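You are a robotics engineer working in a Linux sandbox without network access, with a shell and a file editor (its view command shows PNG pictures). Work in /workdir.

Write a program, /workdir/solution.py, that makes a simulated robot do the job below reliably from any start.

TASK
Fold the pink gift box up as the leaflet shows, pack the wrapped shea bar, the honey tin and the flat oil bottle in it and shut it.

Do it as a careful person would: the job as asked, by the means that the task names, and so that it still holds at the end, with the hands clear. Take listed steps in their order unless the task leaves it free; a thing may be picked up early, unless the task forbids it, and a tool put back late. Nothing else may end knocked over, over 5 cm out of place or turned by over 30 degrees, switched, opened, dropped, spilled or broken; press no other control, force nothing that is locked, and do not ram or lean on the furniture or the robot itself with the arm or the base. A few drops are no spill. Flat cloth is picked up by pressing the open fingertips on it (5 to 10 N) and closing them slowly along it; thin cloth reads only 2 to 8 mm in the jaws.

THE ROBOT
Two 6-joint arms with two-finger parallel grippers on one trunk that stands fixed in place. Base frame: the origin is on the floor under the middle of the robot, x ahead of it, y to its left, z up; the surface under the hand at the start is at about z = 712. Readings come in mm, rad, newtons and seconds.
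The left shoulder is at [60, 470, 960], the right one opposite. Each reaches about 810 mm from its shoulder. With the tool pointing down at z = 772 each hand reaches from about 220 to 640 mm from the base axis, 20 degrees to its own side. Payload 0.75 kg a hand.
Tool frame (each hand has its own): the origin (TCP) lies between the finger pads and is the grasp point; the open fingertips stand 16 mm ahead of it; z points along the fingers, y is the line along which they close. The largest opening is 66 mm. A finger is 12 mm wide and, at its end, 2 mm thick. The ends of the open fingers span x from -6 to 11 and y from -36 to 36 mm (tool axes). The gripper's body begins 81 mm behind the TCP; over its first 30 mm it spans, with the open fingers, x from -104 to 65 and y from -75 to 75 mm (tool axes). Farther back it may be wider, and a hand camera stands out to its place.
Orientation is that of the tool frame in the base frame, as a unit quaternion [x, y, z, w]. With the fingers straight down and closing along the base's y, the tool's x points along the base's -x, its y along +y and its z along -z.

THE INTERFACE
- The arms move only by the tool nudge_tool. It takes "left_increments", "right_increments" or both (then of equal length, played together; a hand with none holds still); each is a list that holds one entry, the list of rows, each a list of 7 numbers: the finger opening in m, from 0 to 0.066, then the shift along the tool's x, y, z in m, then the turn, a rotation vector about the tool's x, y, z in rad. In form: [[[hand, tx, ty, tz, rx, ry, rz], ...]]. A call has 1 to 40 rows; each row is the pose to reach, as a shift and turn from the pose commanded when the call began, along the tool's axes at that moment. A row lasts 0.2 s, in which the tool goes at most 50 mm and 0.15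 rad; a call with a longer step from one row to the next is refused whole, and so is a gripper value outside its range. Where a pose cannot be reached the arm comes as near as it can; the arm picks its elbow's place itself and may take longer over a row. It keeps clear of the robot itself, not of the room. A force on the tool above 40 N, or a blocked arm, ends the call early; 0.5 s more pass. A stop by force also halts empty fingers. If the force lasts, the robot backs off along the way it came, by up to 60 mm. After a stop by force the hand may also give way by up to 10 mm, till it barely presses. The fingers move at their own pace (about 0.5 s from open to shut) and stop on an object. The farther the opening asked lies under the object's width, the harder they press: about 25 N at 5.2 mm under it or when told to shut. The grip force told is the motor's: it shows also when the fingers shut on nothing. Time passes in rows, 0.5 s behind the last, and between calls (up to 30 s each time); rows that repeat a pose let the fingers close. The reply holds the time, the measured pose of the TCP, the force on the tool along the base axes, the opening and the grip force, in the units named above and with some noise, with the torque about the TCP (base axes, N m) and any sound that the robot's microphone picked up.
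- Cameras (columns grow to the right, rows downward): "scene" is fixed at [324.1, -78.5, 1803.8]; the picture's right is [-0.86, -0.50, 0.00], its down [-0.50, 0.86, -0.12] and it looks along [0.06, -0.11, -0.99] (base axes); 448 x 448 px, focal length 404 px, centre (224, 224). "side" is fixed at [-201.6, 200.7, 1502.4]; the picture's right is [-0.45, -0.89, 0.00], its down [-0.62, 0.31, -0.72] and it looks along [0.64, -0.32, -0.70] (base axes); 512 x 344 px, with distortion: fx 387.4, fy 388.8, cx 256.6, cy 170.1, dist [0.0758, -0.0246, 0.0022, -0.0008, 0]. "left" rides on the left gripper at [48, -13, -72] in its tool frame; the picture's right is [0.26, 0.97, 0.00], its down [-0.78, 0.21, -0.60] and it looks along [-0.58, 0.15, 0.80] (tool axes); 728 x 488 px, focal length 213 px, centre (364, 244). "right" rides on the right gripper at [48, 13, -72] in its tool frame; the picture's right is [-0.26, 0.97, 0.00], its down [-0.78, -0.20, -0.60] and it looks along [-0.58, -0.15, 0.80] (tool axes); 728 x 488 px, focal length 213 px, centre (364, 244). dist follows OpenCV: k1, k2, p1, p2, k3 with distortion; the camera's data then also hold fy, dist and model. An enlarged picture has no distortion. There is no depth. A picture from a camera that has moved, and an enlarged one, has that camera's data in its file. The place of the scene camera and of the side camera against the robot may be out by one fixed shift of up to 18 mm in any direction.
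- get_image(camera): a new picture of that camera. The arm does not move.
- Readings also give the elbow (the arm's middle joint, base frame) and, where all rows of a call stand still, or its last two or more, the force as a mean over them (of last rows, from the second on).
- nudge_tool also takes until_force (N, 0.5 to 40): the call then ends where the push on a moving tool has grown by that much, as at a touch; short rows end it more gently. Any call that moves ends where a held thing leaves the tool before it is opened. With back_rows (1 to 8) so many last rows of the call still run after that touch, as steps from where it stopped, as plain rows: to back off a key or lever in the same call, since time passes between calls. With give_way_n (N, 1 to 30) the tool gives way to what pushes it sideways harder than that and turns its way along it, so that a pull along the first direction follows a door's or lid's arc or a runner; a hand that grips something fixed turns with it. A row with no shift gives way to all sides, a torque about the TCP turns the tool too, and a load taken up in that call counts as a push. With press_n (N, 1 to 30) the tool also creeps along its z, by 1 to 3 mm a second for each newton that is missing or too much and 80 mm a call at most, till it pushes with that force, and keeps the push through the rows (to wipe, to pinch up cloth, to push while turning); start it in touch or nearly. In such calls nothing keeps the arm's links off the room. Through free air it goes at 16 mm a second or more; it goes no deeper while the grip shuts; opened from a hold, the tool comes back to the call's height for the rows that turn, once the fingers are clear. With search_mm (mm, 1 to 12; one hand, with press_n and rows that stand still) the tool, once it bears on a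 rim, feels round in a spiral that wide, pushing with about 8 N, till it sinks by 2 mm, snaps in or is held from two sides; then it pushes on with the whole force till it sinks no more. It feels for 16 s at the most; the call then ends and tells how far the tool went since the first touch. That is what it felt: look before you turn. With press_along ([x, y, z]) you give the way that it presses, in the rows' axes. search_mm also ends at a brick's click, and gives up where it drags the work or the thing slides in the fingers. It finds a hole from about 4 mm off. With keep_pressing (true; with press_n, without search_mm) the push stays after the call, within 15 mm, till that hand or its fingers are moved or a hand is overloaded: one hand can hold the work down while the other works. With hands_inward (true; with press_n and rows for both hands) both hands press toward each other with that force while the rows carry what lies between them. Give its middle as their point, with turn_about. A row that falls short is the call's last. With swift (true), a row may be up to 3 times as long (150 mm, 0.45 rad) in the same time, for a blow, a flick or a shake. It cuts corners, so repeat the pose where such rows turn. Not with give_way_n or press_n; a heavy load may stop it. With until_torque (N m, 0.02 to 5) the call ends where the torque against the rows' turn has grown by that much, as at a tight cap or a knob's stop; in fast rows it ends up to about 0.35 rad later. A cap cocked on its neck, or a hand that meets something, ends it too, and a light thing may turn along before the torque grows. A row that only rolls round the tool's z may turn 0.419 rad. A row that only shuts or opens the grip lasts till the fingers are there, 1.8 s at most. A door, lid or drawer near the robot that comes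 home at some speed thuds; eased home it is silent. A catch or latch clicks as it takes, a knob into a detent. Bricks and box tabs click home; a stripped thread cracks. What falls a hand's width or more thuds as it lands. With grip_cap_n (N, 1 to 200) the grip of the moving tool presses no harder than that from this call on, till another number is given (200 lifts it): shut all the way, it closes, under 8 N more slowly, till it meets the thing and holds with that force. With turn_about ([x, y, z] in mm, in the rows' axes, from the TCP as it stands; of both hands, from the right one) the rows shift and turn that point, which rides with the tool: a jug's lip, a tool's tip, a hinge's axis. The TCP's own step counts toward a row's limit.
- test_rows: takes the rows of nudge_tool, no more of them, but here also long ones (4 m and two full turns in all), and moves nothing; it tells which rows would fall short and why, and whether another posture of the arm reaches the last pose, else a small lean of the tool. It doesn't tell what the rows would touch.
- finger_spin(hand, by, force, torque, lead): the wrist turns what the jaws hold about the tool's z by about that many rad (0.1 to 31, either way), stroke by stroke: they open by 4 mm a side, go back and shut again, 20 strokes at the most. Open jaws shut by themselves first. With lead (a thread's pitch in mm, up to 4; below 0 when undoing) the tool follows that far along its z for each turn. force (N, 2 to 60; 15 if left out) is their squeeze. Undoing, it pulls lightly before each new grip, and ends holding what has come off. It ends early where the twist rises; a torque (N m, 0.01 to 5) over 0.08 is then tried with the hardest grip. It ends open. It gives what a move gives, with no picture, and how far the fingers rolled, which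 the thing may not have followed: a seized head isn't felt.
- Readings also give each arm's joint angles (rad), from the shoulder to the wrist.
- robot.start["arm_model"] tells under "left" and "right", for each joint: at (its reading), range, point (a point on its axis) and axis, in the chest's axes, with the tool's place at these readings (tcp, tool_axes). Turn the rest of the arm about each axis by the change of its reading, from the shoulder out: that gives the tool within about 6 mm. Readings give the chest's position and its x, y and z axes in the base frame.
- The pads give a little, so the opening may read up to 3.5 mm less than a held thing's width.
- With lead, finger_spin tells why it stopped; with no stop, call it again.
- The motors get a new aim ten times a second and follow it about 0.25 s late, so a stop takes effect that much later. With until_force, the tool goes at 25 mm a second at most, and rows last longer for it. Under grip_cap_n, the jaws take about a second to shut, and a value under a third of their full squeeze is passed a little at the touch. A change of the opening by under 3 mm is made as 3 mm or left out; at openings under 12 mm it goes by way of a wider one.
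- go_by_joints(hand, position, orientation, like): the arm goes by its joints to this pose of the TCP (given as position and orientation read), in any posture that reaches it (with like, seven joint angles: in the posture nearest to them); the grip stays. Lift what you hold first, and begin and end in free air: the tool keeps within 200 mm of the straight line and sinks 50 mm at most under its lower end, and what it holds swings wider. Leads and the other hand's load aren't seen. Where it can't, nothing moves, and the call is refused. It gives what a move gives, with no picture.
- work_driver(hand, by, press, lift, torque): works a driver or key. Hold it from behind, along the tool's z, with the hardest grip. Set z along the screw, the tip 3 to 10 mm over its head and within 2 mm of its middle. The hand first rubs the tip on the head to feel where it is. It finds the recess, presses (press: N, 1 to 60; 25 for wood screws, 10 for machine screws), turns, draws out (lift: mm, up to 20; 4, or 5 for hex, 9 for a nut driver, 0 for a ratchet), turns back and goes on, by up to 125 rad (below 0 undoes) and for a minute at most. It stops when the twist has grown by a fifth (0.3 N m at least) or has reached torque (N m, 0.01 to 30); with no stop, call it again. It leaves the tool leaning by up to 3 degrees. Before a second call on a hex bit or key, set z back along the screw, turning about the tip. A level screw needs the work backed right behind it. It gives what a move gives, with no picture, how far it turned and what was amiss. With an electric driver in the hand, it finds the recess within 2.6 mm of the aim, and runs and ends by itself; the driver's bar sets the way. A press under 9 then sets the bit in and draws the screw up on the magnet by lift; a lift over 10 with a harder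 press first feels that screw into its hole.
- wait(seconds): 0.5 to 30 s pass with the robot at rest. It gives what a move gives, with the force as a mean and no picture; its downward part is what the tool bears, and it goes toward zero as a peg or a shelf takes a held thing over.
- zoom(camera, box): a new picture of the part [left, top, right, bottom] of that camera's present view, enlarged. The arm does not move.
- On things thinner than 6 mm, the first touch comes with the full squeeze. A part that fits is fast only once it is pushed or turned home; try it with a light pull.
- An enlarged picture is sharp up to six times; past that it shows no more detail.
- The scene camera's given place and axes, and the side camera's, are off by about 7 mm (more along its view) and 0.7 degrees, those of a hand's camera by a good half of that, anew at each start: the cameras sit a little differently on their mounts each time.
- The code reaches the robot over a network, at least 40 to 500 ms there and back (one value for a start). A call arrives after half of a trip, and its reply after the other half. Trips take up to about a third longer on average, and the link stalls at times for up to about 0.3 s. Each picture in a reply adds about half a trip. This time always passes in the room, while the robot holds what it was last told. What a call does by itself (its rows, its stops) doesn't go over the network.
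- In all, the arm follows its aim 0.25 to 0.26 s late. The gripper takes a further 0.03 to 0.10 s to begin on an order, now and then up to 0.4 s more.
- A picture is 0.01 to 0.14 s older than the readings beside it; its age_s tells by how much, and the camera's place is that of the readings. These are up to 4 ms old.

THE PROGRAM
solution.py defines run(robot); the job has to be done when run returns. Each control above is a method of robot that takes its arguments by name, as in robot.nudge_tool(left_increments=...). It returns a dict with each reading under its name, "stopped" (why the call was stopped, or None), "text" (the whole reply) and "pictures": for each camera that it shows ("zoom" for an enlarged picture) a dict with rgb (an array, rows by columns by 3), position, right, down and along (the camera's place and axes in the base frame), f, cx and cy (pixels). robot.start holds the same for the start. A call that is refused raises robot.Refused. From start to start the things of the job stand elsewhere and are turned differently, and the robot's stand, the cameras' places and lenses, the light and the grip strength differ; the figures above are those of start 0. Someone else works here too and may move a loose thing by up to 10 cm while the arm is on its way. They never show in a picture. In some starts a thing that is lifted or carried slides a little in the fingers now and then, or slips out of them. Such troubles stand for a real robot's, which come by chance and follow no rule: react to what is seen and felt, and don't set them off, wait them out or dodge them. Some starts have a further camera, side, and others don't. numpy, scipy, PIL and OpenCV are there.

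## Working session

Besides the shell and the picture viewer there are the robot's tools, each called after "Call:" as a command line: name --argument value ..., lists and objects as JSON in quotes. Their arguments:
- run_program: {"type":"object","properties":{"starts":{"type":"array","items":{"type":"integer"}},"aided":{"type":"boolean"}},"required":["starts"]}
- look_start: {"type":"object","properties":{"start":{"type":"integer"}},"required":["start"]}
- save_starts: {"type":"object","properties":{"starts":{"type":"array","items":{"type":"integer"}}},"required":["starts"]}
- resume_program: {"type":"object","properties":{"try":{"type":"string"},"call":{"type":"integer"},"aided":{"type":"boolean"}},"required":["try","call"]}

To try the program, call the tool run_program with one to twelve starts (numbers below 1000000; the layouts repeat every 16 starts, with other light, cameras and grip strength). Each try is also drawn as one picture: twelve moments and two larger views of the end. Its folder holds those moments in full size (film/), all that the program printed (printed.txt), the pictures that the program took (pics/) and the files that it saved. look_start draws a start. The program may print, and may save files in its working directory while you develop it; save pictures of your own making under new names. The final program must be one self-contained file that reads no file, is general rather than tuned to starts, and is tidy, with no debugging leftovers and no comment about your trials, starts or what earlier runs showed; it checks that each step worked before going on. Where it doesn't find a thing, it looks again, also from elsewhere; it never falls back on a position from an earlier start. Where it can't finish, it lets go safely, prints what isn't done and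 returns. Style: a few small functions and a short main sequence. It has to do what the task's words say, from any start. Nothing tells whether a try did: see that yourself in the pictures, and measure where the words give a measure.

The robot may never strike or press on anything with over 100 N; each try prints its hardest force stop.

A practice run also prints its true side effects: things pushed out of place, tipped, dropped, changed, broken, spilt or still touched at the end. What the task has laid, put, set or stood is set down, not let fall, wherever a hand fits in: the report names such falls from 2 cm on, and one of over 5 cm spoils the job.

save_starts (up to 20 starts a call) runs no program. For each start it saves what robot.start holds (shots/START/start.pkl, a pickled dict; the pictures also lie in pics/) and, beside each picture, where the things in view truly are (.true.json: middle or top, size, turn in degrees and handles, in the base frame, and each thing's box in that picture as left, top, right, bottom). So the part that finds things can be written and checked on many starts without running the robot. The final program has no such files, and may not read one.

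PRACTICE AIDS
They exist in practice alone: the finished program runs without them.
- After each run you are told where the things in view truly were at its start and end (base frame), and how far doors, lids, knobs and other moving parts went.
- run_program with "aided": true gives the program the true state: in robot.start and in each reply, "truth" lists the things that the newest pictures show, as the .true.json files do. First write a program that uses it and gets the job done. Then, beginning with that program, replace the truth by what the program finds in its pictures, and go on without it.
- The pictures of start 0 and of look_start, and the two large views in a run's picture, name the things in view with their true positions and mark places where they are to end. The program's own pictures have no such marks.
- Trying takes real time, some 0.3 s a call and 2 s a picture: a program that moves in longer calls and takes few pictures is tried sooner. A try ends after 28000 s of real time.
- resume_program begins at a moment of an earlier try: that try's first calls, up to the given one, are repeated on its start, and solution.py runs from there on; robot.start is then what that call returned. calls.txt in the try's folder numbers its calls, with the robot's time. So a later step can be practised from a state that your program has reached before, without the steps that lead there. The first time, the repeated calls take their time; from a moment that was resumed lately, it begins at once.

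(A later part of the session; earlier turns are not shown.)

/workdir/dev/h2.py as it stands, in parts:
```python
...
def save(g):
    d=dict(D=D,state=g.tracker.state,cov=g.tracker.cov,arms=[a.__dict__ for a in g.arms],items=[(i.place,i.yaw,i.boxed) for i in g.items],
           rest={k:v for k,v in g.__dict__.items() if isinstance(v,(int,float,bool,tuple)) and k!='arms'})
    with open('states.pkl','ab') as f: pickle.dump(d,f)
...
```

View /workdir/runs/088_start100/film.png

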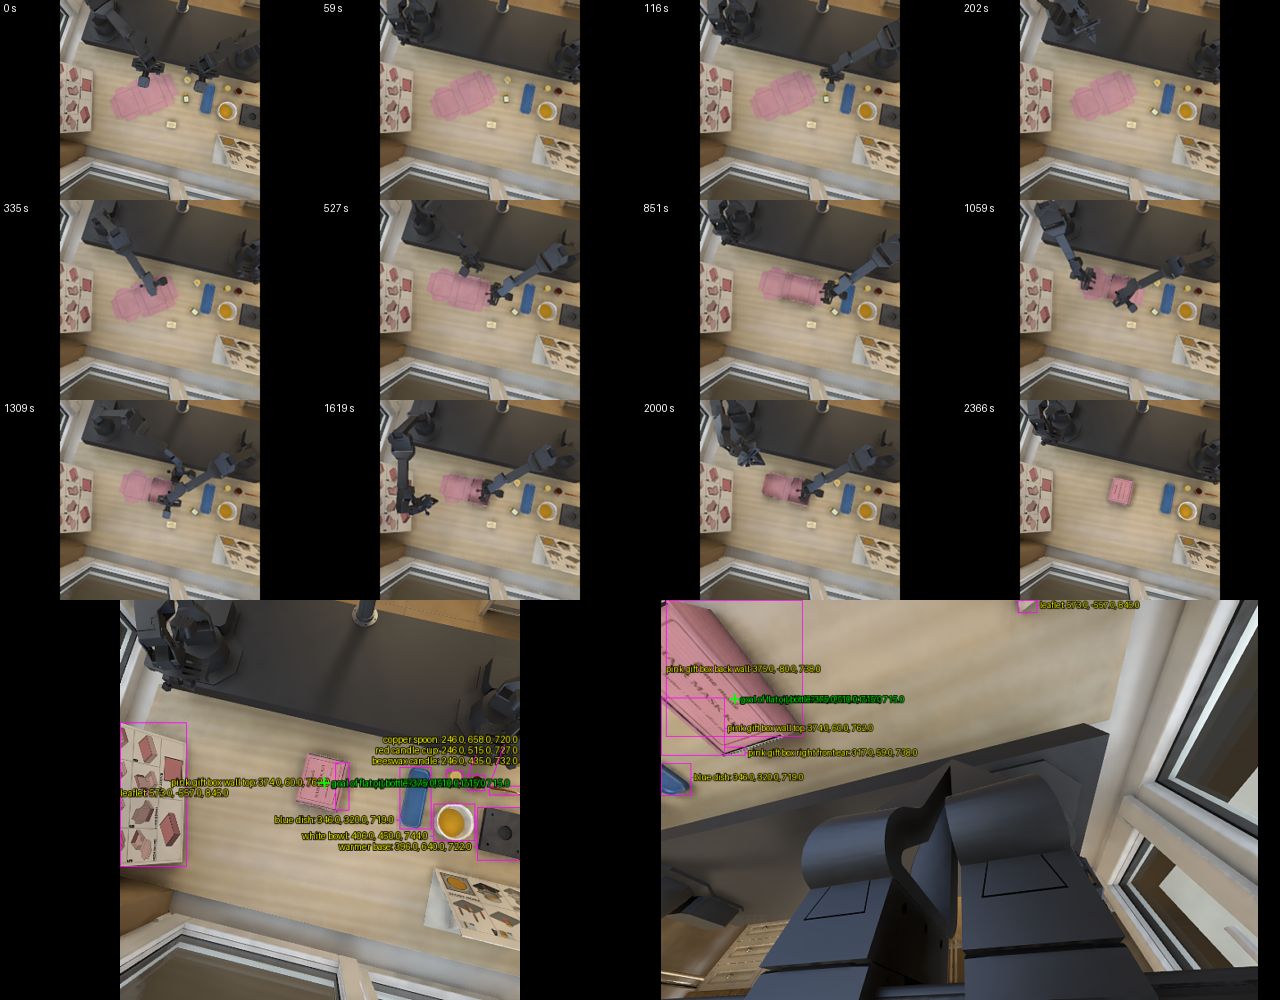

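```bash
cd /workdir && sed -n 620,1130p solution.py
```

```text
def tones(rgb):
    """Brightness, yellowness and redness, in a form that the strength of the light only shifts."""
    red, green, blue = np.log(np.float32(rgb) + 20).transpose(2, 0, 1)
    return np.dstack([green, 1.2 * (green - blue), 2 * (red - green)])


class Item:
    """A thing to pack: how its top looks (x runs across the grip), its slot in the box, and where it was last seen."""

    def __init__(self, name, slot, symmetry, outline, *patches):
        self.name, self.slot, self.symmetry, self.outline, self.patches = name, slot, symmetry, outline, patches
        self.width, self.radius = np.ptp(outline[:, 0]), np.linalg.norm(outline, axis=1).max() + 2
        self.place, self.yaw, self.boxed = None, 0.0, False

    def likeness(self, yaw, step):
        """A drawing of the thing on the table, with pixels that many mm wide."""
        half = int(self.radius / step)
        rgb = np.full((6 * half + 3, 6 * half + 3, 3), (150, 133, 108), np.float32)
        for outline, colour in self.patches:
            rgb[drawn([(outline @ spin(UP, yaw)[:2, :2].T / step + half + 0.5) * 3], rgb.shape[:2]) > 0] = colour
        return cv2.GaussianBlur(tones(cv2.resize(rgb, (2 * half + 1,) * 2, interpolation=cv2.INTER_AREA)), (0, 0), 1 / step)

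    def match(self, view, middle, reach, step, yaws, alone=False):
        """The best likeness near a point, with the table around it or alone: its score, place and turn."""
        seen, found = view.plan(view.rgb, middle, reach + step * int(self.radius / step), step, TABLE + 20), []
        seen = cv2.GaussianBlur(tones(seen), (0, 0), 1 / step)
        for yaw in yaws:
            likeness = self.likeness(yaw, step)
            mask = drawn([1.08 * self.outline @ spin(UP, yaw)[:2, :2].T / step + len(likeness) / 2], likeness.shape[:2])
            scores = cv2.matchTemplate(seen, likeness, cv2.TM_CCOEFF_NORMED, mask=mask if alone else None)
            _, score, _, at = cv2.minMaxLoc(np.nan_to_num(scores, posinf=0))
            found.append((score, *(middle[:2] - reach + step * np.array(at)), yaw))
        score, x, y, yaw = max(found)
        return score, np.array([x, y]), yaw

    def find(self, view, middle, reach, rivals):
        """Looks for the thing around a point; returns whether it is there and nothing else fits better."""
        _, place, yaw = self.match(view, middle, reach, 2, range(0, self.symmetry, 10))
        score, self.place, self.yaw = self.match(view, place, 6, 0.75, yaw + np.arange(-8, 9, 2)[:self.symmetry])
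        return self.in_place(view) and all(
            rival.match(view, place, 8, 2, range(0, rival.symmetry, 10))[0] < score for rival in rivals if rival is not self)

    def in_place(self, view):
        """Whether a picture shows the thing where it was last seen."""
        return self.match(view, self.place, 7, 1, self.yaw + np.array([-4, 0, 4]), alone=True)[0] > 0.5

    def footprint(self):
        return self.outline @ spin(UP, self.yaw)[:2, :2].T + self.place


def gifts():
    bar, tin, bottle, ink = oblong(-20, 20, -31, 31), disc(25.5), oblong(-18, 18, -35, 35), (165, 150, 110)
    return [
        Item("honey tin", (1, -26), 1, tin, (tin, (175, 170, 165)), (disc(22.5), (220, 190, 105)),
             (disc(13), (200, 170, 95))),
        Item("flat oil bottle", (-43, 25), 360, bottle, (oblong(-17.5, 17.5, -35, 20), (70, 100, 50)),
             (oblong(-14, 14, -26, 11), (205, 200, 175)), (oblong(-8, 8, 21, 35), (195, 145, 50))),
        Item("wrapped shea bar", (41, 28), 180, bar, (bar, (215, 200, 155)), (oblong(-2.5, 2.5, -26, 26), ink),
             (oblong(7, 11, -15, 15), ink), (oblong(-11, -7, -15, 15), ink))]


# ---- Moving ----------------------------------------------------------------------------------------------------------

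class Rig:
    """Both arms, the cameras, and what is known about the box and the things to pack."""

    def __init__(self, robot):
        self.robot = robot
        self.left, self.right = self.arms = Arm("left", robot.start), Arm("right", robot.start)
        self.scene = View(robot.start["pictures"]["scene"])
        self.tracker, self.items, self.clicks = Tracker(self.arms), gifts(), 0

    @property
    def box(self):
        return self.tracker.box

    def other(self, arm):
        return self.right if arm is self.left else self.left

    def leeway(self, arm, path):
        """How well a path keeps within the arm's reach and clear of the other hand; below zero if it does not."""
        return min(arm.room(path), (gap(path, [self.other(arm).aim]) - 15) / 300)

    def call(self, tool, **arguments):
        reply = getattr(self.robot, tool)(**arguments)
        self.clicks += reply["text"].count("click")
        if "left_position" in reply:
            for arm in self.arms:
                arm.update(reply)
        return reply

    def play(self, paths, **options):
        """Runs the arms along their paths together."""
        count = max(len(path) for path in paths.values())
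        plans = {arm: arm.commands(path + path[-1:] * (count - len(path))) for arm, path in paths.items()}
        rows = {arm: [arm.told] for arm in paths}
        for step in range(count):
            parts = max(rows_between(rows[arm][-1], plans[arm][step], 48, 0.145) for arm in paths)
            for arm in paths:
                rows[arm] += between(rows[arm][-1], plans[arm][step], parts)
        for first in range(1, max(map(len, rows.values())), 40):
            for arm in paths:
                p0, R0 = arm.told[:2]
                options[arm.name + "_increments"] = [[
                    [float(np.clip(grip, 0, 66)) / 1000, *((p - p0) @ R0 / 1000).tolist(), *turn_of(R0.T @ R).tolist()]
                    for p, R, grip in rows[arm][first:first + 40]]]
            reply = self.call("nudge_tool", **options)
            for arm in paths:
                arm.told, arm.aim = rows[arm][:first + 40][-1], paths[arm][-1]
                arm.sure &= "out of reach" not in reply["text"]
            if reply["stopped"]:
                for arm in self.arms:
                    arm.rest_here()
                    arm.push = 0 * UP
                raise Stopped(reply["stopped"])

    def move(self, arm, tip=None, R=None, grip=None, speed=30, hold=0, **options):
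        path = arm.line(tip, R, grip, speed)
        self.play({arm: path + path[-1:] * hold}, **options)

    def resync(self, arm):
        """Gives the motors a known aim again, in free air."""
        if arm.room([arm.aim]) > 0.1:
            p, R = arm.told[:2]
            self.call("go_by_joints", hand=arm.name, position=p.tolist(), like=np.insert(arm.q, 2, 0).tolist(),
                      orientation=Rotation.from_matrix(R).as_quat().tolist())
            arm.sure = True

    def travel(self, arm, tip, R, grip=None, over=None):
        """Goes up, across above the box, and down to a pose."""
        if arm.push.any():
            self.withdraw(arm)
        over = over or max(self.box.rims()[:, 2].max() + 40, TABLE + 70)
        start, end = np.r_[arm.aim[0][:2], max(over, arm.aim[0][2])], np.r_[tip[:2], max(over, tip[2])]
        path = arm.line(start) + arm.across(start, end, R, arm.aim[2] if grip is None else grip)
        if not arm.sure or arm.trail() > 7:
            self.play({arm: path})
            self.resync(arm)
            path = [arm.aim]
        self.play({arm: path + arm.line(tip, R, start=path[-1], speed=20)})

    def follow(self, arm, path, most=25):
        """Follows a path against a springy load, pushing the harder the farther the fingertips trail."""
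        for first in range(0, len(path), 2):
            self.play({arm: path[first:first + 2]})
            J = arm.effect(arm.q, arm.aim[0])[:3, :6]
            arm.push = arm.push + 0.8 * np.linalg.solve(J / STIFFNESS @ J.T + 0.3 * np.eye(3), arm.aim[0] - arm.pose()[0])
            arm.push = arm.push * min(1, most / max(np.linalg.norm(arm.push), 1))

    def guarded(self, arm, path, rows=3):
        """Follows a path and stops if something holds the hand back."""
        for first in range(0, len(path), rows):
            self.play({arm: path[first:first + rows]})
            if arm.trail() > 14:
                raise Stopped(f"the {arm.name} hand was held back")

    def touch(self, arm, tip, R, grip, force=3):
        """Lowers the hand onto what lies at that pose; returns the shift to where it was met."""
        self.move(arm, tip + 7 * UP, R, grip, speed=15)
        arm.push = -force * UP
        self.move(arm, tip, speed=4, hold=1)
        return (arm.pose()[0] - tip) * UP

    def press(self, arm, tip, R, grip, force):
        """Goes to what lies at that pose and stays pressed on it."""
        self.travel(arm, tip + 10 * UP - 20 * R[:, 2], R, grip)
        rise = self.touch(arm, tip, R, grip)
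        arm.push = -force * UP
        self.move(arm, tip + rise, hold=1)

    def withdraw(self, arm, grip=None):
        """Eases off, opens as far as told and draws the fingers back along themselves."""
        arm.push = 0 * UP
        self.move(arm, grip=grip, hold=0 if grip is None else 2)
        self.move(arm, spared(arm.aim[0] - 28 * arm.aim[1][:, 2], arm.aim[1], 3), speed=12)

    def park(self, *arms):
        """Takes hands out of each other's way and out of the scene camera's view."""
        for arm in arms:
            tip = np.array([260, 400 * arm.side, 1000])
            if np.linalg.norm(arm.aim[0] - tip) > 40:
                self.travel(arm, tip, lean(90 * arm.side, 0, 90 * arm.side))

    def let_go(self):
        """Frees both hands from whatever they touch and takes them away."""
        for _ in range(3):
            with suppress(Stopped, self.robot.Refused):
                for arm in sorted(self.arms, key=lambda arm: arm.push.any()):
                    arm.rest_here()
                    arm.push = 0 * UP
                    self.move(arm, arm.aim[0] + 3 * UP, grip=min(66, arm.width + 14), hold=2)
                    self.move(arm, spared(arm.aim[0] + 20 * UP - 15 * arm.aim[1][:, 2], arm.aim[1], 12), grip=66, speed=5)
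                return self.park(*self.arms)

    def picture(self, arm):
        return View(self.call("get_image", camera=arm.name)["pictures"][arm.name], arm)

    def overview(self, x, y, half):
        """An enlarged picture of a part of the table from the scene camera, with the hands out of its way."""
        self.park(*self.arms)
        size = self.scene.rgb.shape[0]
        half = min(half * self.scene.f / (self.scene.position[2] - TABLE), size / 2)
        corner = np.clip(self.scene.project(np.array([x, y, TABLE])) - half, 0, size - 2 * half)
        reply = self.call("zoom", camera="scene", box=[int(edge) for edge in (*corner, *(corner + 2 * half))])
        view = View(reply["pictures"]["zoom"])
        self.tracker.place(view)
        return view


# ---- Looking ---------------------------------------------------------------------------------------------------------

LEANS = np.array([lean(side, tilt, roll) for tilt in (0, 20, 40) for side in range(0, 360, 45 if tilt else 360)
                  for roll in range(0, 360, 30)])


def outlook(arm, target, far, swing, tilt, roll):
    """The pose from which a hand's camera sees a target from that far, above its fingers."""
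    R = lean(azimuth(arm.points[1] - target) + swing, tilt, roll)
    return target - R @ (far * unit([-0.08, 0, 1]) + arm.eye), R, 0


def in_sight(arm, eye, points):
    """For each lean of the hand, the share of the points that show above the fingers."""
    x, y, z = ((points - eye) @ LEANS).T
    rise = (0.97 * x - 0.26 * arm.side * y) / np.maximum(z, 1)
    return np.mean((-0.38 < rise) & (rise < 0.2) & (abs(y) < 1.2 * z) & past_deck(eye, points - eye)[:, None], axis=0)


def outlooks(rig, arm, wanted, around, slant=0 * UP):
    """Poses within reach that show the wanted points at about that slant, and many of those around; the best first."""
    effort, rated = 0.1 * np.linalg.norm(turn_of(arm.aim[1].T @ LEANS), axis=1), []
    for far, x, y in product((400, 340, 280), (0, -0.3, 0.3), (0, -0.3, 0.3)):
        eye = wanted.mean(0) + far * unit(UP + slant + [x, y, 0])
        merits = 2 * in_sight(arm, eye, wanted) + 1.5 * in_sight(arm, eye, around) - effort
        merits -= 3 * abs(slant[:2] @ [x, y]) + 0.3 * np.hypot(x, y) + far / 600
        rated += [(merit, (eye - R @ arm.eye, R, 0)) for merit, R in zip(merits, LEANS)]
    return (pose for _, pose in sorted(rated, key=lambda entry: -entry[0])
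            if arm.stretch(pose) < 0.97 and gap([pose], [rig.other(arm).aim]) > 50 and arm.room([pose]) > 0.1)


def view_of(rig, arm, wanted, around, slant=0 * UP, choice=0):
    """Takes a picture of the wanted points from the best pose, or from a later choice."""
    poses = list(islice(outlooks(rig, arm, wanted, around, slant), choice + 1))
    if not poses:
        raise Failed(f"the {arm.name} camera cannot be brought there")
    rig.travel(arm, *poses[-1])
    return rig.picture(arm)


def find_box(rig):
    """Searches the whole table for the box, with the scene camera and, failing that, with the hands' cameras."""
    for arm in (None, rig.right, rig.left):
        if arm:
            rig.park(rig.other(arm))
            rig.travel(arm, *outlook(arm, np.array([380, 100 * arm.side - 100, TABLE]), 450, 0, 25, 90 * arm.side))
        view = rig.picture(arm) if arm else rig.overview(400, -120, 420)
        rig.tracker.search(view, range(0, 360, 4))
        if rig.tracker.fit([view]):
            return
    raise Failed("the box is not to be seen")


def look(rig, arm, *loose):
    """Measures anew where the box lies and how far the named creases stand; returns the box."""
    for choice in (0, 20, 0, 50):
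        box = rig.box
        faces = dict(zip(box.frames(), box.faces()[::2]))
        wanted = np.vstack([faces[name] for name in loose or faces])
        way = loose and box.way(*((-1, 0) if "lid" in loose else PANELS[loose[0]][2]))
        slants = [-0.7 * way, 0.45 * way] if loose else [0 * UP]
        views = [view_of(rig, arm, wanted, box.rims()[::8], slant, choice) for slant in slants]
        rig.tracker.loosen(loose)
        if rig.tracker.update(views, loose):
            return rig.box
        if choice == 20:
            find_box(rig)
    raise Failed("the box's edges are not to be made out")


def calibrate(rig):
    """Finds the flat blank, and learns from views of it how far each arm's readings are off."""
    find_box(rig)
    for arm in rig.arms:
        seen = 0
        for far, swing, tilt, roll in ((380, 0, 20, 90), (300, 35, 35, 180), (300, -35, 35, 270), (330, 0, 25, 0),
                                       (260, -20, 15, 225), (260, 20, 15, 45), (340, 0, 30, 315), (340, 0, 25, 135)):
            target = rig.box.at(0, 60) + [0, 60 * arm.side, 0]
            poses = [outlook(arm, target, far, swing, tilt + more, roll) for more in (0, 10, 20)]
            poses = [pose for pose in poses if arm.room([pose]) > 0.1]
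            if poses and seen < 6:
                rig.travel(arm, *poses[0])
                seen += rig.tracker.update([rig.picture(arm)])
        if seen < 3:
            raise Failed(f"the {arm.name} camera does not show the blank")
        rig.park(arm)


def find_items(rig):
    """Finds the things from above, and those that don't show there with the left hand's camera."""
    view = rig.overview(440, 10, 400)
    rig.tracker.loosen(())
    rig.tracker.update([view])
    missing = [item for item in rig.items if not item.find(view, np.array([450, 10]), 320, rig.items)]
    for spot in ((380, 130), (380, -20), (550, 130), (530, -20), (400, -170)):
        if missing:
            target = np.array([*spot, TABLE])
            closer = view_of(rig, rig.left, target[None], target + [(x, y, 0) for x, y in disc(90)])
            missing = [item for item in missing if not item.find(closer, target, 160, rig.items)]
    if missing:
        raise Failed(f"the {missing[0].name} is not to be seen")
    return view


# ---- Carrying --------------------------------------------------------------------------------------------------------

def grip_pose(place, yaw, tilt, sideways, grip):
    """Fingers on both sides of a thing on the table, tilted about the line along which they close."""
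    R = spin(UP, yaw) @ spin([0, 1, 0], sideways) @ spin([1, 0, 0], tilt) @ axes(-UP, np.array([1, 0, 0]))
    return np.r_[place, TABLE + 13 + 0.3 * abs(sideways)] + 6 * R[:, 2], R, grip


def clearance(pose, points):
    """How far fingers and hand keep from the points, and the hand from low things on the table."""
    tip, R, grip = pose
    x, y, z = ((points - tip) @ R).T
    fingers = np.max([z, abs(y) - grip / 2 - 2 + 0.4 * z, x - 8, 0.36 * z - x - 9], axis=0)
    body = np.max([z + 78, abs(y) - 75, x - 62, -x - 107], axis=0)
    return min(fingers.min(), body.min(), (tip + (BODY - TIP) @ R.T)[:, 2].min() - TABLE - 22)


def obstacles(rig, item):
    """Points on the box and on the other things to pack."""
    tops = [rim(other.footprint())[:, :3] + (TABLE + 20) * UP for other in rig.items if other is not item]
    return np.vstack([rig.box.rims(), *tops])


def best_grip(arm, item, place, yaw, tilt, sideways, points):
    """A pose within reach and clear of the points that holds the thing there, at any turn if none is given."""
    yaws = [yaw] if yaw is not None and item.symmetry > 1 else azimuth(arm.points[1][:2] - place) + np.arange(0, 180, 30)
    for side in sorted({0, sideways, -sideways}, key=abs):
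        poses = [grip_pose(place, y + flip, tilt, side, item.width + 7) for y in yaws for flip in (0, 180)]
        poses = [pose for pose in poses if arm.stretch(pose) < 1 and clearance(pose, points) > -1]
        merits = [min(arm.room([pose, (pose[0] + 60 * UP, *pose[1:])]), 0.3, 0.1 + clearance(pose, points) / 50)
                  for pose in poses]
        if max(merits, default=0) > 0.04:
            return poses[np.argmax(merits)]
    return None


def plan_move(rig, item, goals):
    """The arm and its poses at both ends for moving a thing to the first goal (place, turn) that the least tilt reaches."""
    points = obstacles(rig, item)
    tilts = sorted(product((0, 10, -10, 20, -20, 28, -28, 36, -36, 44), (0, 8)), key=lambda t: abs(t[0]) + 3 * t[1])
    for tilt, arm in product(tilts, rig.arms):
        pick = best_grip(arm, item, item.place, item.yaw, *tilt, points)
        for goal in goals if pick else ():
            put = best_grip(arm, item, *goal, *tilt, points)
            if put:
                return arm, pick, put
    return None


def sweep(box):
    """Points that the box covers on its way to the workplace, and where a finger comes at its front."""
    raised = Box(*SIDE_PLACE.origin[:2], SIDE_PLACE.yaw, {**box.angles, **dict.fromkeys(SIDES, 80)})
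    boxes = [box.towards(SIDE_PLACE, share) for share in np.linspace(0, 1, 16)]
    boxes += [raised.towards(WORKPLACE, share) for share in (0.5, 1)]
    return np.vstack([b.cover() for b in boxes] + [WORKPLACE.at(x, -200)[:2] for x in (-54, 0)])


def distance(a, b):
    """The least distance between two sets of points."""
    return np.linalg.norm(np.atleast_2d(a)[:, None] - b, axis=2).min()


def free_spots(rig, view, item, taken):
    """Goals on the bare table, away from the points taken and from the other things, the nearest first."""
    others = np.array([other.place for other in rig.items if other is not item])
    spots = [np.array(spot) for spot in product(range(260, 661, 20), range(-300, 281, 20))]
    spots = [spot for spot in spots if distance(spot, taken) > 68 and distance(spot, others) > 76]
    bare = view.bare(spots, 46)
    return [(spot, None) for spot in sorted(compress(spots, bare), key=lambda spot: np.linalg.norm(spot - item.place))]


def take(rig, arm, item, pose):
    """Makes sure from just above the thing that it still lies there, and grips it."""
    (tip, R, _), place, item.boxed = pose, item.place, False
    rig.travel(arm, tip + 48 * UP, R, 66)
    if not item.in_place(rig.picture(arm)):
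        find_items(rig)
        if np.linalg.norm(item.place - place) > 5:
            raise Failed(f"the {item.name} is no longer where it was")
        rig.travel(arm, tip + 48 * UP, R, 66)
    rig.move(arm, tip + 28 * UP, R, min(66, item.width + 16), speed=12, hold=1)
    rig.guarded(arm, arm.line(tip, speed=6), rows=6)
    rig.move(arm, grip=0, hold=5, grip_cap_n=14)
    if not -6 < arm.width - item.width < 4:
        raise Failed(f"the {item.name} is not in the fingers")


def hugging(path, points):
    """A path lifted just enough for the hand and what it holds to pass over the points."""
    def passes(tip, R, grip):
        under = points[np.linalg.norm((points - tip)[:, :2], axis=1) < 52, 2]
        return under.max(initial=TABLE) < tip[2] - 18 and clearance((tip, R, grip), points) > 0

    lifts = [next((z for z in range(0, 200, 5) if passes(tip + z * UP, R, grip)), 200) for tip, R, grip in path]
    steps = abs(np.arange(len(path))[:, None] - np.arange(len(path)))
    return [(tip + z * UP, R, grip) for z, (tip, R, grip) in zip((lifts - 12 * np.maximum(steps - 1, 0)).max(1), path)]


def set_down(rig, arm, item, pose):
    """Carries the thing low to its goal and lets go once it stands."""
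    tip, R, grip = pose
    start, end = (np.r_[point[:2], TABLE + 30] for point in (arm.aim[0], tip))
    path = hugging([(start, *arm.aim[1:])] + arm.across(start, end, R, 0, speed=18), obstacles(rig, item))
    arm.push = 0 * UP
    rig.play({arm: arm.line(path[0][0], speed=7) + path + path[-1:]})
    if abs(arm.width - item.width) > 7:
        raise Failed(f"the {item.name} has slipped from the fingers")
    item.boxed = (abs(rig.box.local(tip[:2])) < 80).all()
    tip = tip + item.boxed * CARD * UP
    rig.guarded(arm, arm.line(tip + 7 * UP, speed=8))
    if rig.touch(arm, tip, R, 0)[2] > 12:
        raise Stopped(f"the {item.name} has met something")
    arm.push = 0 * UP
    rig.move(arm, grip=grip, hold=3)
    rig.move(arm, arm.aim[0] + 30 * UP, speed=8)


def leaning(arm, point, ways, least):
    """The least lean from the given one on, towards the first side that allows it, at which the arm reaches a point."""
    poses = [lean(azimuth(way), tilt, roll) for way in ways for tilt in range(least, 46, 5) for roll in (180, 0)]
    return max(poses, key=lambda R: min(0.06, arm.room([(point + 40 * UP, R, 66), (point, R, 66)])))


def drag(rig, arm, point, way):
    """Slides what lies under a point a little way along the table, with the fingertips pressed on it and trailing."""
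    rig.press(arm, point, leaning(arm, point, (way, arm.points[1] - point), 15), 20, 10)
    arm.push = arm.push + 6 * way  # what friction takes
    rig.move(arm, arm.aim[0] + 50 * way, speed=6)
    rig.withdraw(arm)


def relocate(rig, view, item, goals):
    """Moves a thing to one of the goals or, where no grip reaches both, first to a handier place."""
    move = plan_move(rig, item, goals)
    if not move:
        spots = free_spots(rig, view, item, np.vstack([rig.box.cover(), item.place]))
        move = plan_move(rig, item, sorted(spots, key=lambda goal: np.linalg.norm(goal[0] - [400, 60]))[:60])
    if move:
        arm, pick, put = move
        take(rig, arm, item, pick)
        try:
            set_down(rig, arm, item, put)
        except Stopped:
            set_down(rig, arm, item, pick)
    else:
        arm = min(rig.arms, key=lambda arm: np.linalg.norm(arm.points[1][:2] - item.place))
        drag(rig, arm, np.r_[item.place, TABLE + 19], unit(np.r_[arm.points[1][:2] - item.place, 0]))


def clear_the_way(rig):
    """Sets aside the things that lie where the blank has to go."""
    for _ in range(8):
        view = find_items(rig)
        taken = sweep(rig.box)
        in_the_way = [item for item in rig.items if distance(rim(item.footprint())[:, :2], taken) < 22]
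        if not in_the_way:
            return
        relocate(rig, view, in_the_way[0], free_spots(rig, view, in_the_way[0], taken))
    raise Failed(f"the {in_the_way[0].name} stays in the way")


# ---- Folding ---------------------------------------------------------------------------------------------------------

def hold(rig, arm, y, least=15, grip=66):
    """Pins the box to the table on its middle line, the wrist leaning out of the other hand's way."""
    point = rig.box.at(0, y, CARD)
    rig.press(arm, point, leaning(arm, point, [rig.box.way(0, -arm.side)], least), grip, 15)


def straddling(anchor, out, R, tilt, width, grip=None):
    """One fingertip on the anchor and the other that far outward, with the hand tilted inward."""
    swing = spin(np.cross(out, UP), tilt)
    tip = anchor + swing @ out * width / 2 + 2 * np.sin(np.radians(max(tilt, 0))) * UP
    return tip, swing @ R, width if grip is None else grip


def stance(rig, arm, name, inset):
    """The best way to straddle a crease: its leeway, the anchor, the way out, the hand's axes and its greatest tilt."""
    box, options = rig.box, []
    out = box.way(*PANELS[name][2])
    for top, foot, roll in product((30, 24, 18), FLAPS[name][1], (np.eye(3), FLIP)):
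        anchor, R = box.at(*foot, CARD) - inset * out, axes(-UP, out) @ roll
        leeway = rig.leeway(arm, [straddling(anchor, out, R, tilt, 66) for tilt in (-5, 12, top)])
        options.append((leeway, anchor, out, R, top))
        if leeway > 0.05:
            break
    return max(options, key=lambda option: min(option[0], 0.05) + option[4] / 1000)


def pin(rig, arm, anchor, out, R, height):
    """Pins the card with one fingertip while the other stands on the table at a flap's edge; returns the anchor."""
    rig.travel(arm, *straddling(anchor + 6 * out + (18 + height) * UP, out, R, -5, 66))
    anchor = anchor + rig.touch(arm, *straddling(anchor + 6 * out + 2.8 * UP, out, R, -5, 66), 6)
    arm.push = -2 * UP
    rig.move(arm, *straddling(anchor - 2 * out + 2.2 * UP, out, R, -4.5, 66), speed=3, hold=1)
    anchor = anchor + out * (out @ (arm.pose()[0] - arm.aim[0]) - 3)
    arm.push = -22 * UP
```

```bash
cd /workdir && sed -n 1130,1560p solution.py
```

```text
    arm.push = -22 * UP
    rig.play({arm: [straddling(anchor, out, R, -3, 66)] * 2})
    return anchor


def close_over(rig, arm, anchor, out, R, tilt, last):
    """Shuts the jaws step by step around the pinning fingertip while the flap yields."""
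    for _ in range(8):
        goal = max(last, arm.width - 9)
        if arm.width > last + 2 and arm.squeeze < 3.5:
            rig.play({arm: [straddling(anchor, out, R, tilt, (arm.width + 2 * goal) / 3, goal - 2)] * 2}, grip_cap_n=8)


def release(rig, arm, anchor, out, R, tilt):
    """Unpins the card, lets the flap spring back as the jaws open, and draws the hand away."""
    arm.push = 0 * UP
    rig.move(arm, straddling(anchor + 2 * UP, out, R, tilt, arm.width)[0], grip=arm.width, hold=1)
    widths = np.linspace(arm.width, 66, 3 + int((66 - arm.width) / 8))[1:]
    rig.play({arm: [straddling(anchor + (4 + (width - arm.width) / 10) * UP, out, R, tilt, width) for width in widths]})
    rig.move(arm, spared(arm.aim[0] - 24 * arm.aim[1][:, 2] + 20 * UP, arm.aim[1], 3), speed=15)


def stroke(rig, arm, name, angle):
    """Pins the card behind a crease with one fingertip and lifts the flap's edge with the other by tilting the hand."""
    length = FLAPS[name][0]
    reach, rise = length * along(angle)
    inset = min(64 - reach, 34)
    _, planned, out, R, top = stance(rig, arm, name, inset)
    anchor, path = pin(rig, arm, planned, out, R, rise), []
    inset -= max(0, (anchor - planned) @ out)
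    for tilt in (*np.linspace(-2.7, -2, 5), *np.linspace(1, top, 6)):
        lead = np.arcsin(min(0.7, (rise + inset * along(tilt)[1]) / length))
        width = length * np.cos(lead) + inset * along(tilt)[0] - 2
        path.append(straddling(anchor, out, R, tilt, width, width - 10))
    rig.play({arm: path}, grip_cap_n=10.5 if angle < 19 else 8)
    if angle > 19 and name != "inner":
        close_over(rig, arm, anchor, out, R, top, inset * along(110)[1] / along(110 - top)[1] + 4)
        rig.call("wait", seconds=2)
    release(rig, arm, anchor, out, R, top)


def crease(rig, arm, name, angle):
    """Pins the card with one fingertip and bends a standing flap far over with the other."""
    length = FLAPS[name][0]
    inset = min(length + 3, 60 - length * along(angle)[0])
    _, anchor, out, R, top = stance(rig, arm, name, inset)
    rig.travel(arm, *straddling(anchor + 60 * UP, out, R, 0, 66))
    anchor = anchor + rig.touch(arm, *straddling(anchor, out, R, 0, 66))
    arm.push = -20 * UP
    rig.move(arm, hold=1)
    close_over(rig, arm, anchor, out, R, 0, 52)
    rig.play({arm: [straddling(anchor, out, R, tilt, arm.width, arm.aim[2]) for tilt in np.linspace(0, top, 7)]})
    bend = 132 if name == "flap" else 162  # the lid's flap keeps some spring, which holds the lid shut
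    close_over(rig, arm, anchor, out, R, top, inset * along(bend)[1] / along(bend - top)[1])
    rig.call("wait", seconds=5 if name in SIDES else 1)
    release(rig, arm, anchor, out, R, top)


def fold_flap(rig, arm, name, least):
    """Works a flap up until it stays at that angle or more."""
    for _ in range(9):
        box = look(rig, arm, name)
        angle = box.angles[name] + (box.angles["top"] if name == "inner" else 0)
        if angle >= least:
            return
        if angle < 50:
            stroke(rig, arm, name, max(angle, 0))
        else:
            crease(rig, arm, name, angle)
            least -= 1.5
    raise Failed("a flap does not stay up")


def pinch_and_lead(rig, arm, path, opening, parting):
    """Takes a standing panel by its faces at the first pose, leads it along the rest and lets it go."""
    tip, R, _ = path[0]
    rig.travel(arm, tip - 38 * R[:, 2], R, opening)
    rig.guarded(arm, arm.line(tip, speed=10) + [(tip, R, opening)], rows=6)
    rig.play({arm: path[:1] * 4}, grip_cap_n=20)
    rig.play({arm: path + path[-1:]})
    rig.withdraw(arm, parting)


def sliding(box, place, part, sx, y, roll):
    """Path of a hand that holds a side at y and slides the box that part of the way to a place."""
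    side, tool = ("side", sx), axes([-sx, 0, 0], UP) @ roll
    boxes = [box.towards(place, share) for share in np.linspace(0, part, 22)]
    return [(*moved.on(side, [sx * 116, y, 0], {side: 90}, tool), 0) for moved in boxes]


def slide(rig, place):
    """Takes the box by a standing side and slides it to a place."""
    arm = rig.right
    rig.park(rig.left)
    for _ in range(5):
        box = look(rig, arm)
        if box.near(place, 10, 3):
            return
        sides = [sx for sx in (1, -1) if box.angles["side", sx] >= min(50, max(map(box.angles.get, SIDES)))]
        ways = [(part, sliding(box, place, part, *grasp))
                for part in (1, 0.5) for grasp in product(sides, (0, 30, -30), (np.eye(3), FLIP))]
        part, path = max(ways, key=lambda way: min(0.05, arm.room(way[1][::3])))
        pinch_and_lead(rig, arm, path, 66, 56)
        there = box.towards(place, part)
        rig.tracker.assume(Tracker.PLACE, [*there.origin[:2], there.yaw])
    raise Failed("the blank does not come to its place")


def look_after(rig, arm, place):
    """Measures the box with one hand's camera, and slides it back first if it has strayed from its place."""
    rig.park(rig.other(arm))
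    if not look(rig, arm).near(place, 30, 12):
        slide(rig, place)
        rig.park(rig.other(arm))
        look(rig, arm)
    return rig.box


def fetch_blank(rig):
    """Draws the blank to a handy distance, raises one side as a handle and slides it within reach of both hands."""
    arm = rig.right
    rig.park(rig.left)
    for _ in range(5):
        box = look(rig, arm)
        leeways = {side: min(stance(rig, arm, side, 16)[0], 0.1) + box.angles[side] / 1000 for side in SIDES}
        side = max(SIDES, key=leeways.get)
        crept = box.at(-65 * side[1], 0)  # the loose blank creeps away from the side being raised
        if crept[0] > 250 and box.origin[0] < 412 and leeways[side] > 0.02 or box.angles[side] > 50:
            fold_flap(rig, arm, side, 53)
            return slide(rig, SIDE_PLACE)
        way = unit(SIDE_PLACE.origin - box.origin)
        drag(rig, arm, box.at(0, 40, CARD), way)
        rig.tracker.assume(Tracker.PLACE, [*(box.origin + 45 * way)[:2], box.yaw], [30, 30, 8])
    raise Failed("neither side of the blank is within reach")


def fold_sides(rig):
    """Stands both sides up, with the left hand holding the blank down."""
    look_after(rig, rig.left, SIDE_PLACE)
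    hold(rig, rig.left, -150)
    for side in SIDES:
        fold_flap(rig, rig.right, side, 86)


def fold_ear(rig, arm, sx, sy):
    """Takes an ear by its faces and turns it far in, so that it rests across the side."""
    ear, side = ("ear", sx, sy), ("side", sx)
    for _ in range(4):
        box = look(rig, arm, ear)
        if box.angles[ear] > 77:
            return
        stages = through([(90, box.angles[ear]), (88, 75), (86, 157)], 11)
        stages = [*stages, *stages[-1:].repeat(12, 0), *stages[:-9:-1]]
        tool = axes([-sx, -0.1 * sy, 0], UP)
        path = [(*box.on(ear, [117.5 * sx, 99 * sy, 0], {side: a, ear: b}, tool), 0) for a, b in stages]
        pinch_and_lead(rig, arm, arm.best_roll(path), 40, 18)
        rig.tracker.assume(ear, 85)
    raise Failed("an ear does not stay in")


def fold_ears(rig):
    """Turns the back ears in with the right hand and the front ears with the left."""
    slide(rig, WORKPLACE)
    for arm, sy, pinned in ((rig.right, 1, -150), (rig.left, -1, 190)):
        look_after(rig, rig.other(arm), WORKPLACE)
        hold(rig, rig.other(arm), pinned)
        for sx in (1, -1):
            fold_ear(rig, arm, sx, sy)


def rolling(box, wall, bend, tilt, beyond, opened):
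    """One fingertip on the inner wall as it rolls in; opened, the other stands that far beyond the front wall's foot."""
    out, facing = box.way(0, -1), wall + bend
    u, z = (48.1 * along(wall) + 6.9 * along(wall + bend * (0.2 + bend / 600)) + 46 * along(facing)
            + 2.5 * along(facing - 90) - 14 * along(max(facing, 113 + tilt)))
    width, swing = (beyond - u) * opened, spin(np.cross(out, UP), tilt)
    return box.at(-60, -71.7 - u, CARD / 2 + max(z, 2)) + swing @ out * width / 2, swing @ axes(-UP, out), width


def propping(box, wall):
    """Open jaws, the outer finger against the top of the front wall."""
    u, z = 48.1 * along(wall) + 3 * along(wall - 90) - 14 * along(max(wall, 55))
    return straddling(box.at(-60, -71.7 - u, max(z, 3)), box.way(0, 1), axes(-UP, box.way(0, -1)), 35, 66)


def roll_path(box):
    """Path of a hand that raises the front wall, flat or half folded, and rolls the inner wall over it and down."""
    out, front, bent = box.way(0, -1), min(box.angles["front"], 82), box.angles["top"] + box.angles["inner"]
    stages = through([(82, 98, 0, 16, 1), (82, 135, 0, 12, 1), (88, 178, 0, 3, 1)], (6, 8))
    down = [rolling(box, *stage) for stage in stages[:-1]]
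    if front + bent > 115:
        path = [propping(box, wall) for wall in np.linspace(front - 8, 85, 10)]
        tip, R, grip = path[0]
        approach = [(tip - far * R[:, 2], R, grip) for far in (55, 40, 30, 20, 10, 0)]
        return approach + path + between(path[-1], down[4], 8) + down[5:]
    stages = [(max(wall, front), min(bent + more, 88), tilt, 0, 0)
              for wall, more, tilt in ((0, 0, -30), (24, 16, -30), (55, 22, -28), (82, 32, -8))]
    path = [rolling(box, *stage) for stage in through([*stages, (82, 98, 0, 16, 1)], (5, 5, 6, 6))[:-1]]
    tip, R, grip = path[0]
    return [(tip + far * out + max(far - 10, 0) * UP, R, grip) for far in (20, 15, 10, 7, 4, 0)] + path + down


def roll_front_in(rig, box):
    """With the left hand, rolls the inner wall over the ears, and draws the box a little nearer by the doubled wall."""
    arm = rig.left
    path = arm.best_roll(roll_path(box))
    rig.travel(arm, *path[0])
    rig.play({arm: path[:14]}, grip_cap_n=200)
    rig.follow(arm, path[14:-4])
    arm.push = -8 * UP
    rig.play({arm: [(box.at(-60, -68.3, 18), path[-1][1], 0)] * 4})
    arm.push = 0 * UP
    rig.play({arm: [(arm.pose()[0], *arm.aim[1:])] * 4}, grip_cap_n=8)
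    rig.withdraw(rig.right)
    there = box.towards(LAST_PLACE, 1)
    rig.move(arm, there.at(-60, -68.3, arm.aim[0][2] - TABLE - 2), there.R @ box.R.T @ arm.aim[1], speed=4, hold=2)
    rig.tracker.assume(Tracker.PLACE, [*there.origin[:2], there.yaw])
    for name in LOCKED:
        rig.tracker.assume(name, {"top": 60, "inner": 120}.get(name, 89))


def bear_down(rig, arm, top, inward):
    """Presses on the front wall's top, harder and harder while the fingers stay on it, and lifts them again."""
    rig.move(arm, top + 10 * UP, speed=15, hold=1)
    rig.move(arm, top + 3 * UP, speed=3, hold=1)
    for force in (10, 16, 20, 23, 26, 28, 30, 32):
        if arm.trail() < 10 and arm.force[2] < 33.5:
            arm.push = force * (inward * (not rig.clicks) - UP)
            rig.move(arm, hold=2)
            rig.call("wait", seconds=2)
    rig.call("wait", seconds=5)
    arm.push = 0 * UP
    rig.play({arm: [(arm.pose()[0], *arm.aim[1:])] * 2})
    rig.move(arm, np.r_[arm.aim[0][:2], TABLE + 72], speed=6)


def press_tabs_home(rig):
    """With the right hand, presses on the front wall's top until both tabs have clicked into their slots."""
    arm = rig.right
    box = look(rig, arm)
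    rig.travel(arm, box.at(62, 10, 85), lean(azimuth(box.way(1, 0)), 25, 270), 0, over=TABLE + 80)
    rig.move(arm, box.at(62, -66, 72))
    for y in (-66.5, -66.5, -64, -69):
        if not rig.clicks:
            bear_down(rig, arm, box.at(62, y, 52), box.way(0, 1) * (0.4 if rig.left.width > 12 else 0.1))
    rig.move(arm, box.at(62, 10, 85))


def lock_front(rig):
    """Raises the front wall, rolls the inner wall over the ears and presses its tabs into the base."""
    if not rig.clicks:
        if not rig.right.push.any():
            look(rig, rig.right, "front", "inner")
            hold(rig, rig.right, 190)
        if rig.box.angles["front"] < 12:
            fold_flap(rig, rig.left, "inner", 22)
        box = look_after(rig, rig.right, WORKPLACE)
        hold(rig, rig.right, 35, least=35, grip=12)
        roll_front_in(rig, box)
        press_tabs_home(rig)
        rig.park(rig.right)
        rig.withdraw(rig.left, 30)
    if not rig.clicks:
        raise Failed("the front wall's tabs have not taken")
    for name in LOCKED:
        rig.tracker.assume(name, 89)
    if look(rig, rig.left, "front").angles["front"] < 80:
        rig.clicks = 0
        raise Failed("the front wall does not stand")


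def crease_lid(rig):
    """Bends the lid's wings and flap up while the table still backs the lid."""
    look_after(rig, rig.left, LAST_PLACE)
    hold(rig, rig.left, 0)
    for name, least in ((("wing", 1), 86), (("wing", -1), 86), ("flap", 69)):
        fold_flap(rig, rig.right, name, least)


def lift_lid(rig):
    """Lifts the lid by one of its wings, so that it stays high enough for fingers to get under it."""
    arm = rig.right
    for _ in range(3):
        box = look(rig, arm, "back")
        if box.angles["back"] + box.angles["lid"] > 15:
            return
        stages = through([(0, 0), (15, 4), (35, 4), (60, 4)], 4)
        stages = [*stages, *stages[-1:].repeat(3, 0), *stages[:4:-1]]
        tool = spin([1, 0, 0], -40) @ axes(-UP, np.array([1, 0, 0]))
        paths = [[(*box.on("lid", [82.5 * sx, 189.5, 18], {"back": a, "lid": b}, tool @ roll), 0) for a, b in stages]
                 for sx in (1, -1) for roll in (np.eye(3), FLIP)]
        pinch_and_lead(rig, arm, max(paths, key=lambda path: rig.leeway(arm, path)), 30, 20)
        rig.tracker.assume("back", 21)
    raise Failed("the lid does not stay up")


def behind_lid(box, back, lid, r=97, off=4, tilt=35):
    """Open fingertips on the lid's outer face, r from its crease."""
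    return box.on("lid", [0, 119.5 + r, -off], {"back": back, "lid": lid})[0], lean(azimuth(box.way(0, 1)), tilt, 180), 66


def swing_lid(rig, box, *stages):
    """Reaches under the lid with the right hand and pushes it up through the stages; returns the path taken."""
    low = np.clip(box.angles["back"] + box.angles["lid"] - 15, 6.5, 70)
    path = [behind_lid(box, *stage) for stage in through([(low, 0, 160, 6, 42), (low, 0, 113, 6, 42), *stages], 4)]
    clear = box.on("lid", [0, 310, -6], {"back": low, "lid": 0})[0]
    rig.travel(rig.right, clear, *path[0][1:])
    rig.guarded(rig.right, rig.right.line(*path[0], speed=15) + path)
    return path


def raise_back(rig):
    """Stands the back wall up against its ears, so that its crease takes."""
    if not rig.left.push.any():
        look_after(rig, rig.left, LAST_PLACE)
        hold(rig, rig.left, 0)
    lift_lid(rig)
    path = swing_lid(rig, rig.box, (45, 5, 85, 6, 50), (70, 7, 45, 5, 52), (92, 8, 15, 4, 48))
    rig.call("wait", seconds=3)
    rig.play({rig.right: path[::-1]})
    rig.withdraw(rig.right)
    rig.tracker.assume("back", 40)
    if look(rig, rig.right, "back", "lid").angles["back"] < 25:
        raise Failed("the back wall has not taken its crease")


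def packed(box, item, slack):
    """Whether a thing was set down near its slot and lies clear of where the lid's wings and flap come down."""
    x, y = box.local(item.footprint()).T
    near = item.boxed and np.linalg.norm(box.local(item.place) - item.slot) < slack
    return near and abs(x).max() < 75 and -58 < y.min() and y.max() < 70


def pack(rig):
    """Sets the things in their slots one by one, until all are seen there."""
    for _ in range(9):
        view = find_items(rig)
        if all(packed(rig.box, item, 25) for item in rig.items):
            return
        outside = [item for item in rig.items if not packed(rig.box, item, 11)]
        item = min(outside, key=lambda item: np.linalg.norm(item.place - rig.box.origin[:2]))
        box = look_after(rig, rig.left, LAST_PLACE)
        relocate(rig, view, item, [(box.at(*item.slot)[:2], box.yaw)])
    raise Failed(f"the {outside[0].name} is not in its place")


def brace_front(rig, box):
    """Sets the left fingertips against the front wall, so that the box cannot slide away from a push on its lid."""
    out = box.way(0, -1)
    tip, R, grip = rig.left.best_roll([(box.at(0, -73, 38), spin(np.cross(out, UP), -42) @ axes(-UP, out), 0)])[0]
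    rig.travel(rig.left, tip + 15 * out, R, grip)
    rig.move(rig.left, tip, speed=3, hold=1)


def tuck_flap(rig, box):
    """Bends the flap in with the left fingertips while the right ones lower the lid, until the flap is behind the wall."""
    left, right = rig.arms

    def on_flap(lid, flap):
        return box.on("flap", [0, 278.4, -3], {"back": 90, "lid": lid, "flap": flap})[0], left.aim[1], 0

    rig.move(right, *behind_lid(box, 90, 58), speed=6)
    rig.move(left, box.at(0, -88, 55), speed=8)
    rig.move(left, box.at(0, -90, 82), speed=8)
    rig.move(right, *behind_lid(box, 90, 65), speed=6)
    for flap in (90, 110, 130):
        rig.move(left, *on_flap(65, flap), speed=5, hold=1)
    for lid, flap in ((68, 127), (71, 124), (74, 120), (76, 115)):
        rig.play({left: [on_flap(lid, flap)] * 2, right: [behind_lid(box, 90, lid + 1)] * 2})
    rig.move(left, box.at(0, -100, 66), speed=10)


def shut_lid(rig):
    """Swings the lid over, tucks its wings and flap in, presses it down and sees that it stays."""
    arm = rig.right
    rig.park(rig.left)
    box = look(rig, arm, "back", "lid")
    if box.angles["back"] + box.angles["lid"] < 160:
        box = look_after(rig, rig.left, LAST_PLACE)
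        brace_front(rig, box)
        swing_lid(rig, box, (45, 10, 112, 6, 50), (70, 28, 108, 5, 42), (88, 50, 100, 4, 35))
        tuck_flap(rig, box)
    else:
        rig.travel(arm, *behind_lid(box, 90, 65))
    rig.guarded(arm, [behind_lid(box, 90, lid) for lid in (78, 81, 84, 86, 88, 89, 90, 90, 90)])
    rig.call("wait", seconds=10)
    rig.move(arm, *behind_lid(box, 90, 84), speed=1)
    rig.withdraw(arm)
    for name in ("back", "lid", "flap"):
        rig.tracker.assume(name, 89)
    rig.park(rig.left)
    rig.call("wait", seconds=10)
    angles = look(rig, arm, "back", "lid").angles
    if angles["back"] + angles["lid"] < 174:
        raise Failed("the lid has sprung open")


# ---- The job ---------------------------------------------------------------------------------------------------------

STEPS = [(calibrate, "finding the blank"), (clear_the_way, "making room for the blank"),
         (fetch_blank, "bringing the blank within reach"), (fold_sides, "raising the sides"),
         (fold_ears, "turning the ears in"), (lock_front, "locking the front wall"),
         (crease_lid, "creasing the lid's wings and flap"), (raise_back, "raising the back wall"),
         (pack, "packing the gifts"), (shut_lid, "shutting the lid")]


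def attempt(rig, step, what):
    """Does a step, letting go and beginning it anew if it fails; returns whether it got done."""
    for _ in range(6):
        try:
            step(rig)
            return True
        except (Failed, rig.robot.Refused, ValueError) as trouble:
            print(f"Trouble {what}: {trouble}")
            rig.let_go()
    return False


def run(robot):
    rig = Rig(robot)
    for done, (step, what) in enumerate(STEPS):
        if not attempt(rig, step, what):
            print("Not done: " + ", ".join(what for _, what in STEPS[done:]))
            return
    rig.park(*rig.arms)
    print("The box is folded, packed and shut.")
```

```bash
cd /workdir && cat > dev/ends.py <<'E'
import sys,glob,os,json
import numpy as np
from PIL import Image, ImageDraw
run=sys.argv[1]
dirs=sorted(glob.glob(f'runs/{run}_start*'))
tiles=[]
for d in dirs:
    ps=sorted(glob.glob(d+'/pics/*_right.png'),key=lambda p:int(os.path.basename(p).split('_')[0]))[-2:]
    for p in ps:
        im=Image.open(p).convert('RGB'); a=np.asarray(im).astype(float)+8
        red=np.log(a[...,0]/a[...,1]); blue=np.log(a[...,2]/a[...,1])
        m=(np.minimum(red+blue,1.3*red)>0.2)&(a[...,0]>80)
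        m[300:]=0
        ys,xs=np.nonzero(m); cx,cy=np.median(xs),np.median(ys)
        t=im.crop((int(cx-130),int(cy-90),int(cx+130),int(cy+90))).resize((390,270),Image.LANCZOS)
        ImageDraw.Draw(t).text((3,3),d.split('_')[-1]+' '+os.path.basename(p),fill=(255,255,0))
        tiles.append(t)
cols=4
W=Image.new('RGB',(390*cols,270*((len(tiles)+cols-1)//cols)))
for i,t in enumerate(tiles): W.paste(t,(390*(i%cols),270*(i//cols)))
W.save('/tmp/m.png')
E
python3 dev/ends.py 088; for d in runs/088_*; do echo $d; cat $d/printed.txt | tail -3; done
```

```text
runs/088_start100
The box is folded, packed and shut.
runs/088_start101
Trouble packing the gifts: the honey tin is no longer where it was
The box is folded, packed and shut.
runs/088_start102
The box is folded, packed and shut.
runs/088_start103
The box is folded, packed and shut.
runs/088_start104
The box is folded, packed and shut.
runs/088_start105
The box is folded, packed and shut.
runs/088_start106
The box is folded, packed and shut.
runs/088_start107
The box is folded, packed and shut.
runs/088_start108
The box is folded, packed and shut.
runs/088_start109
The box is folded, packed and shut.
```

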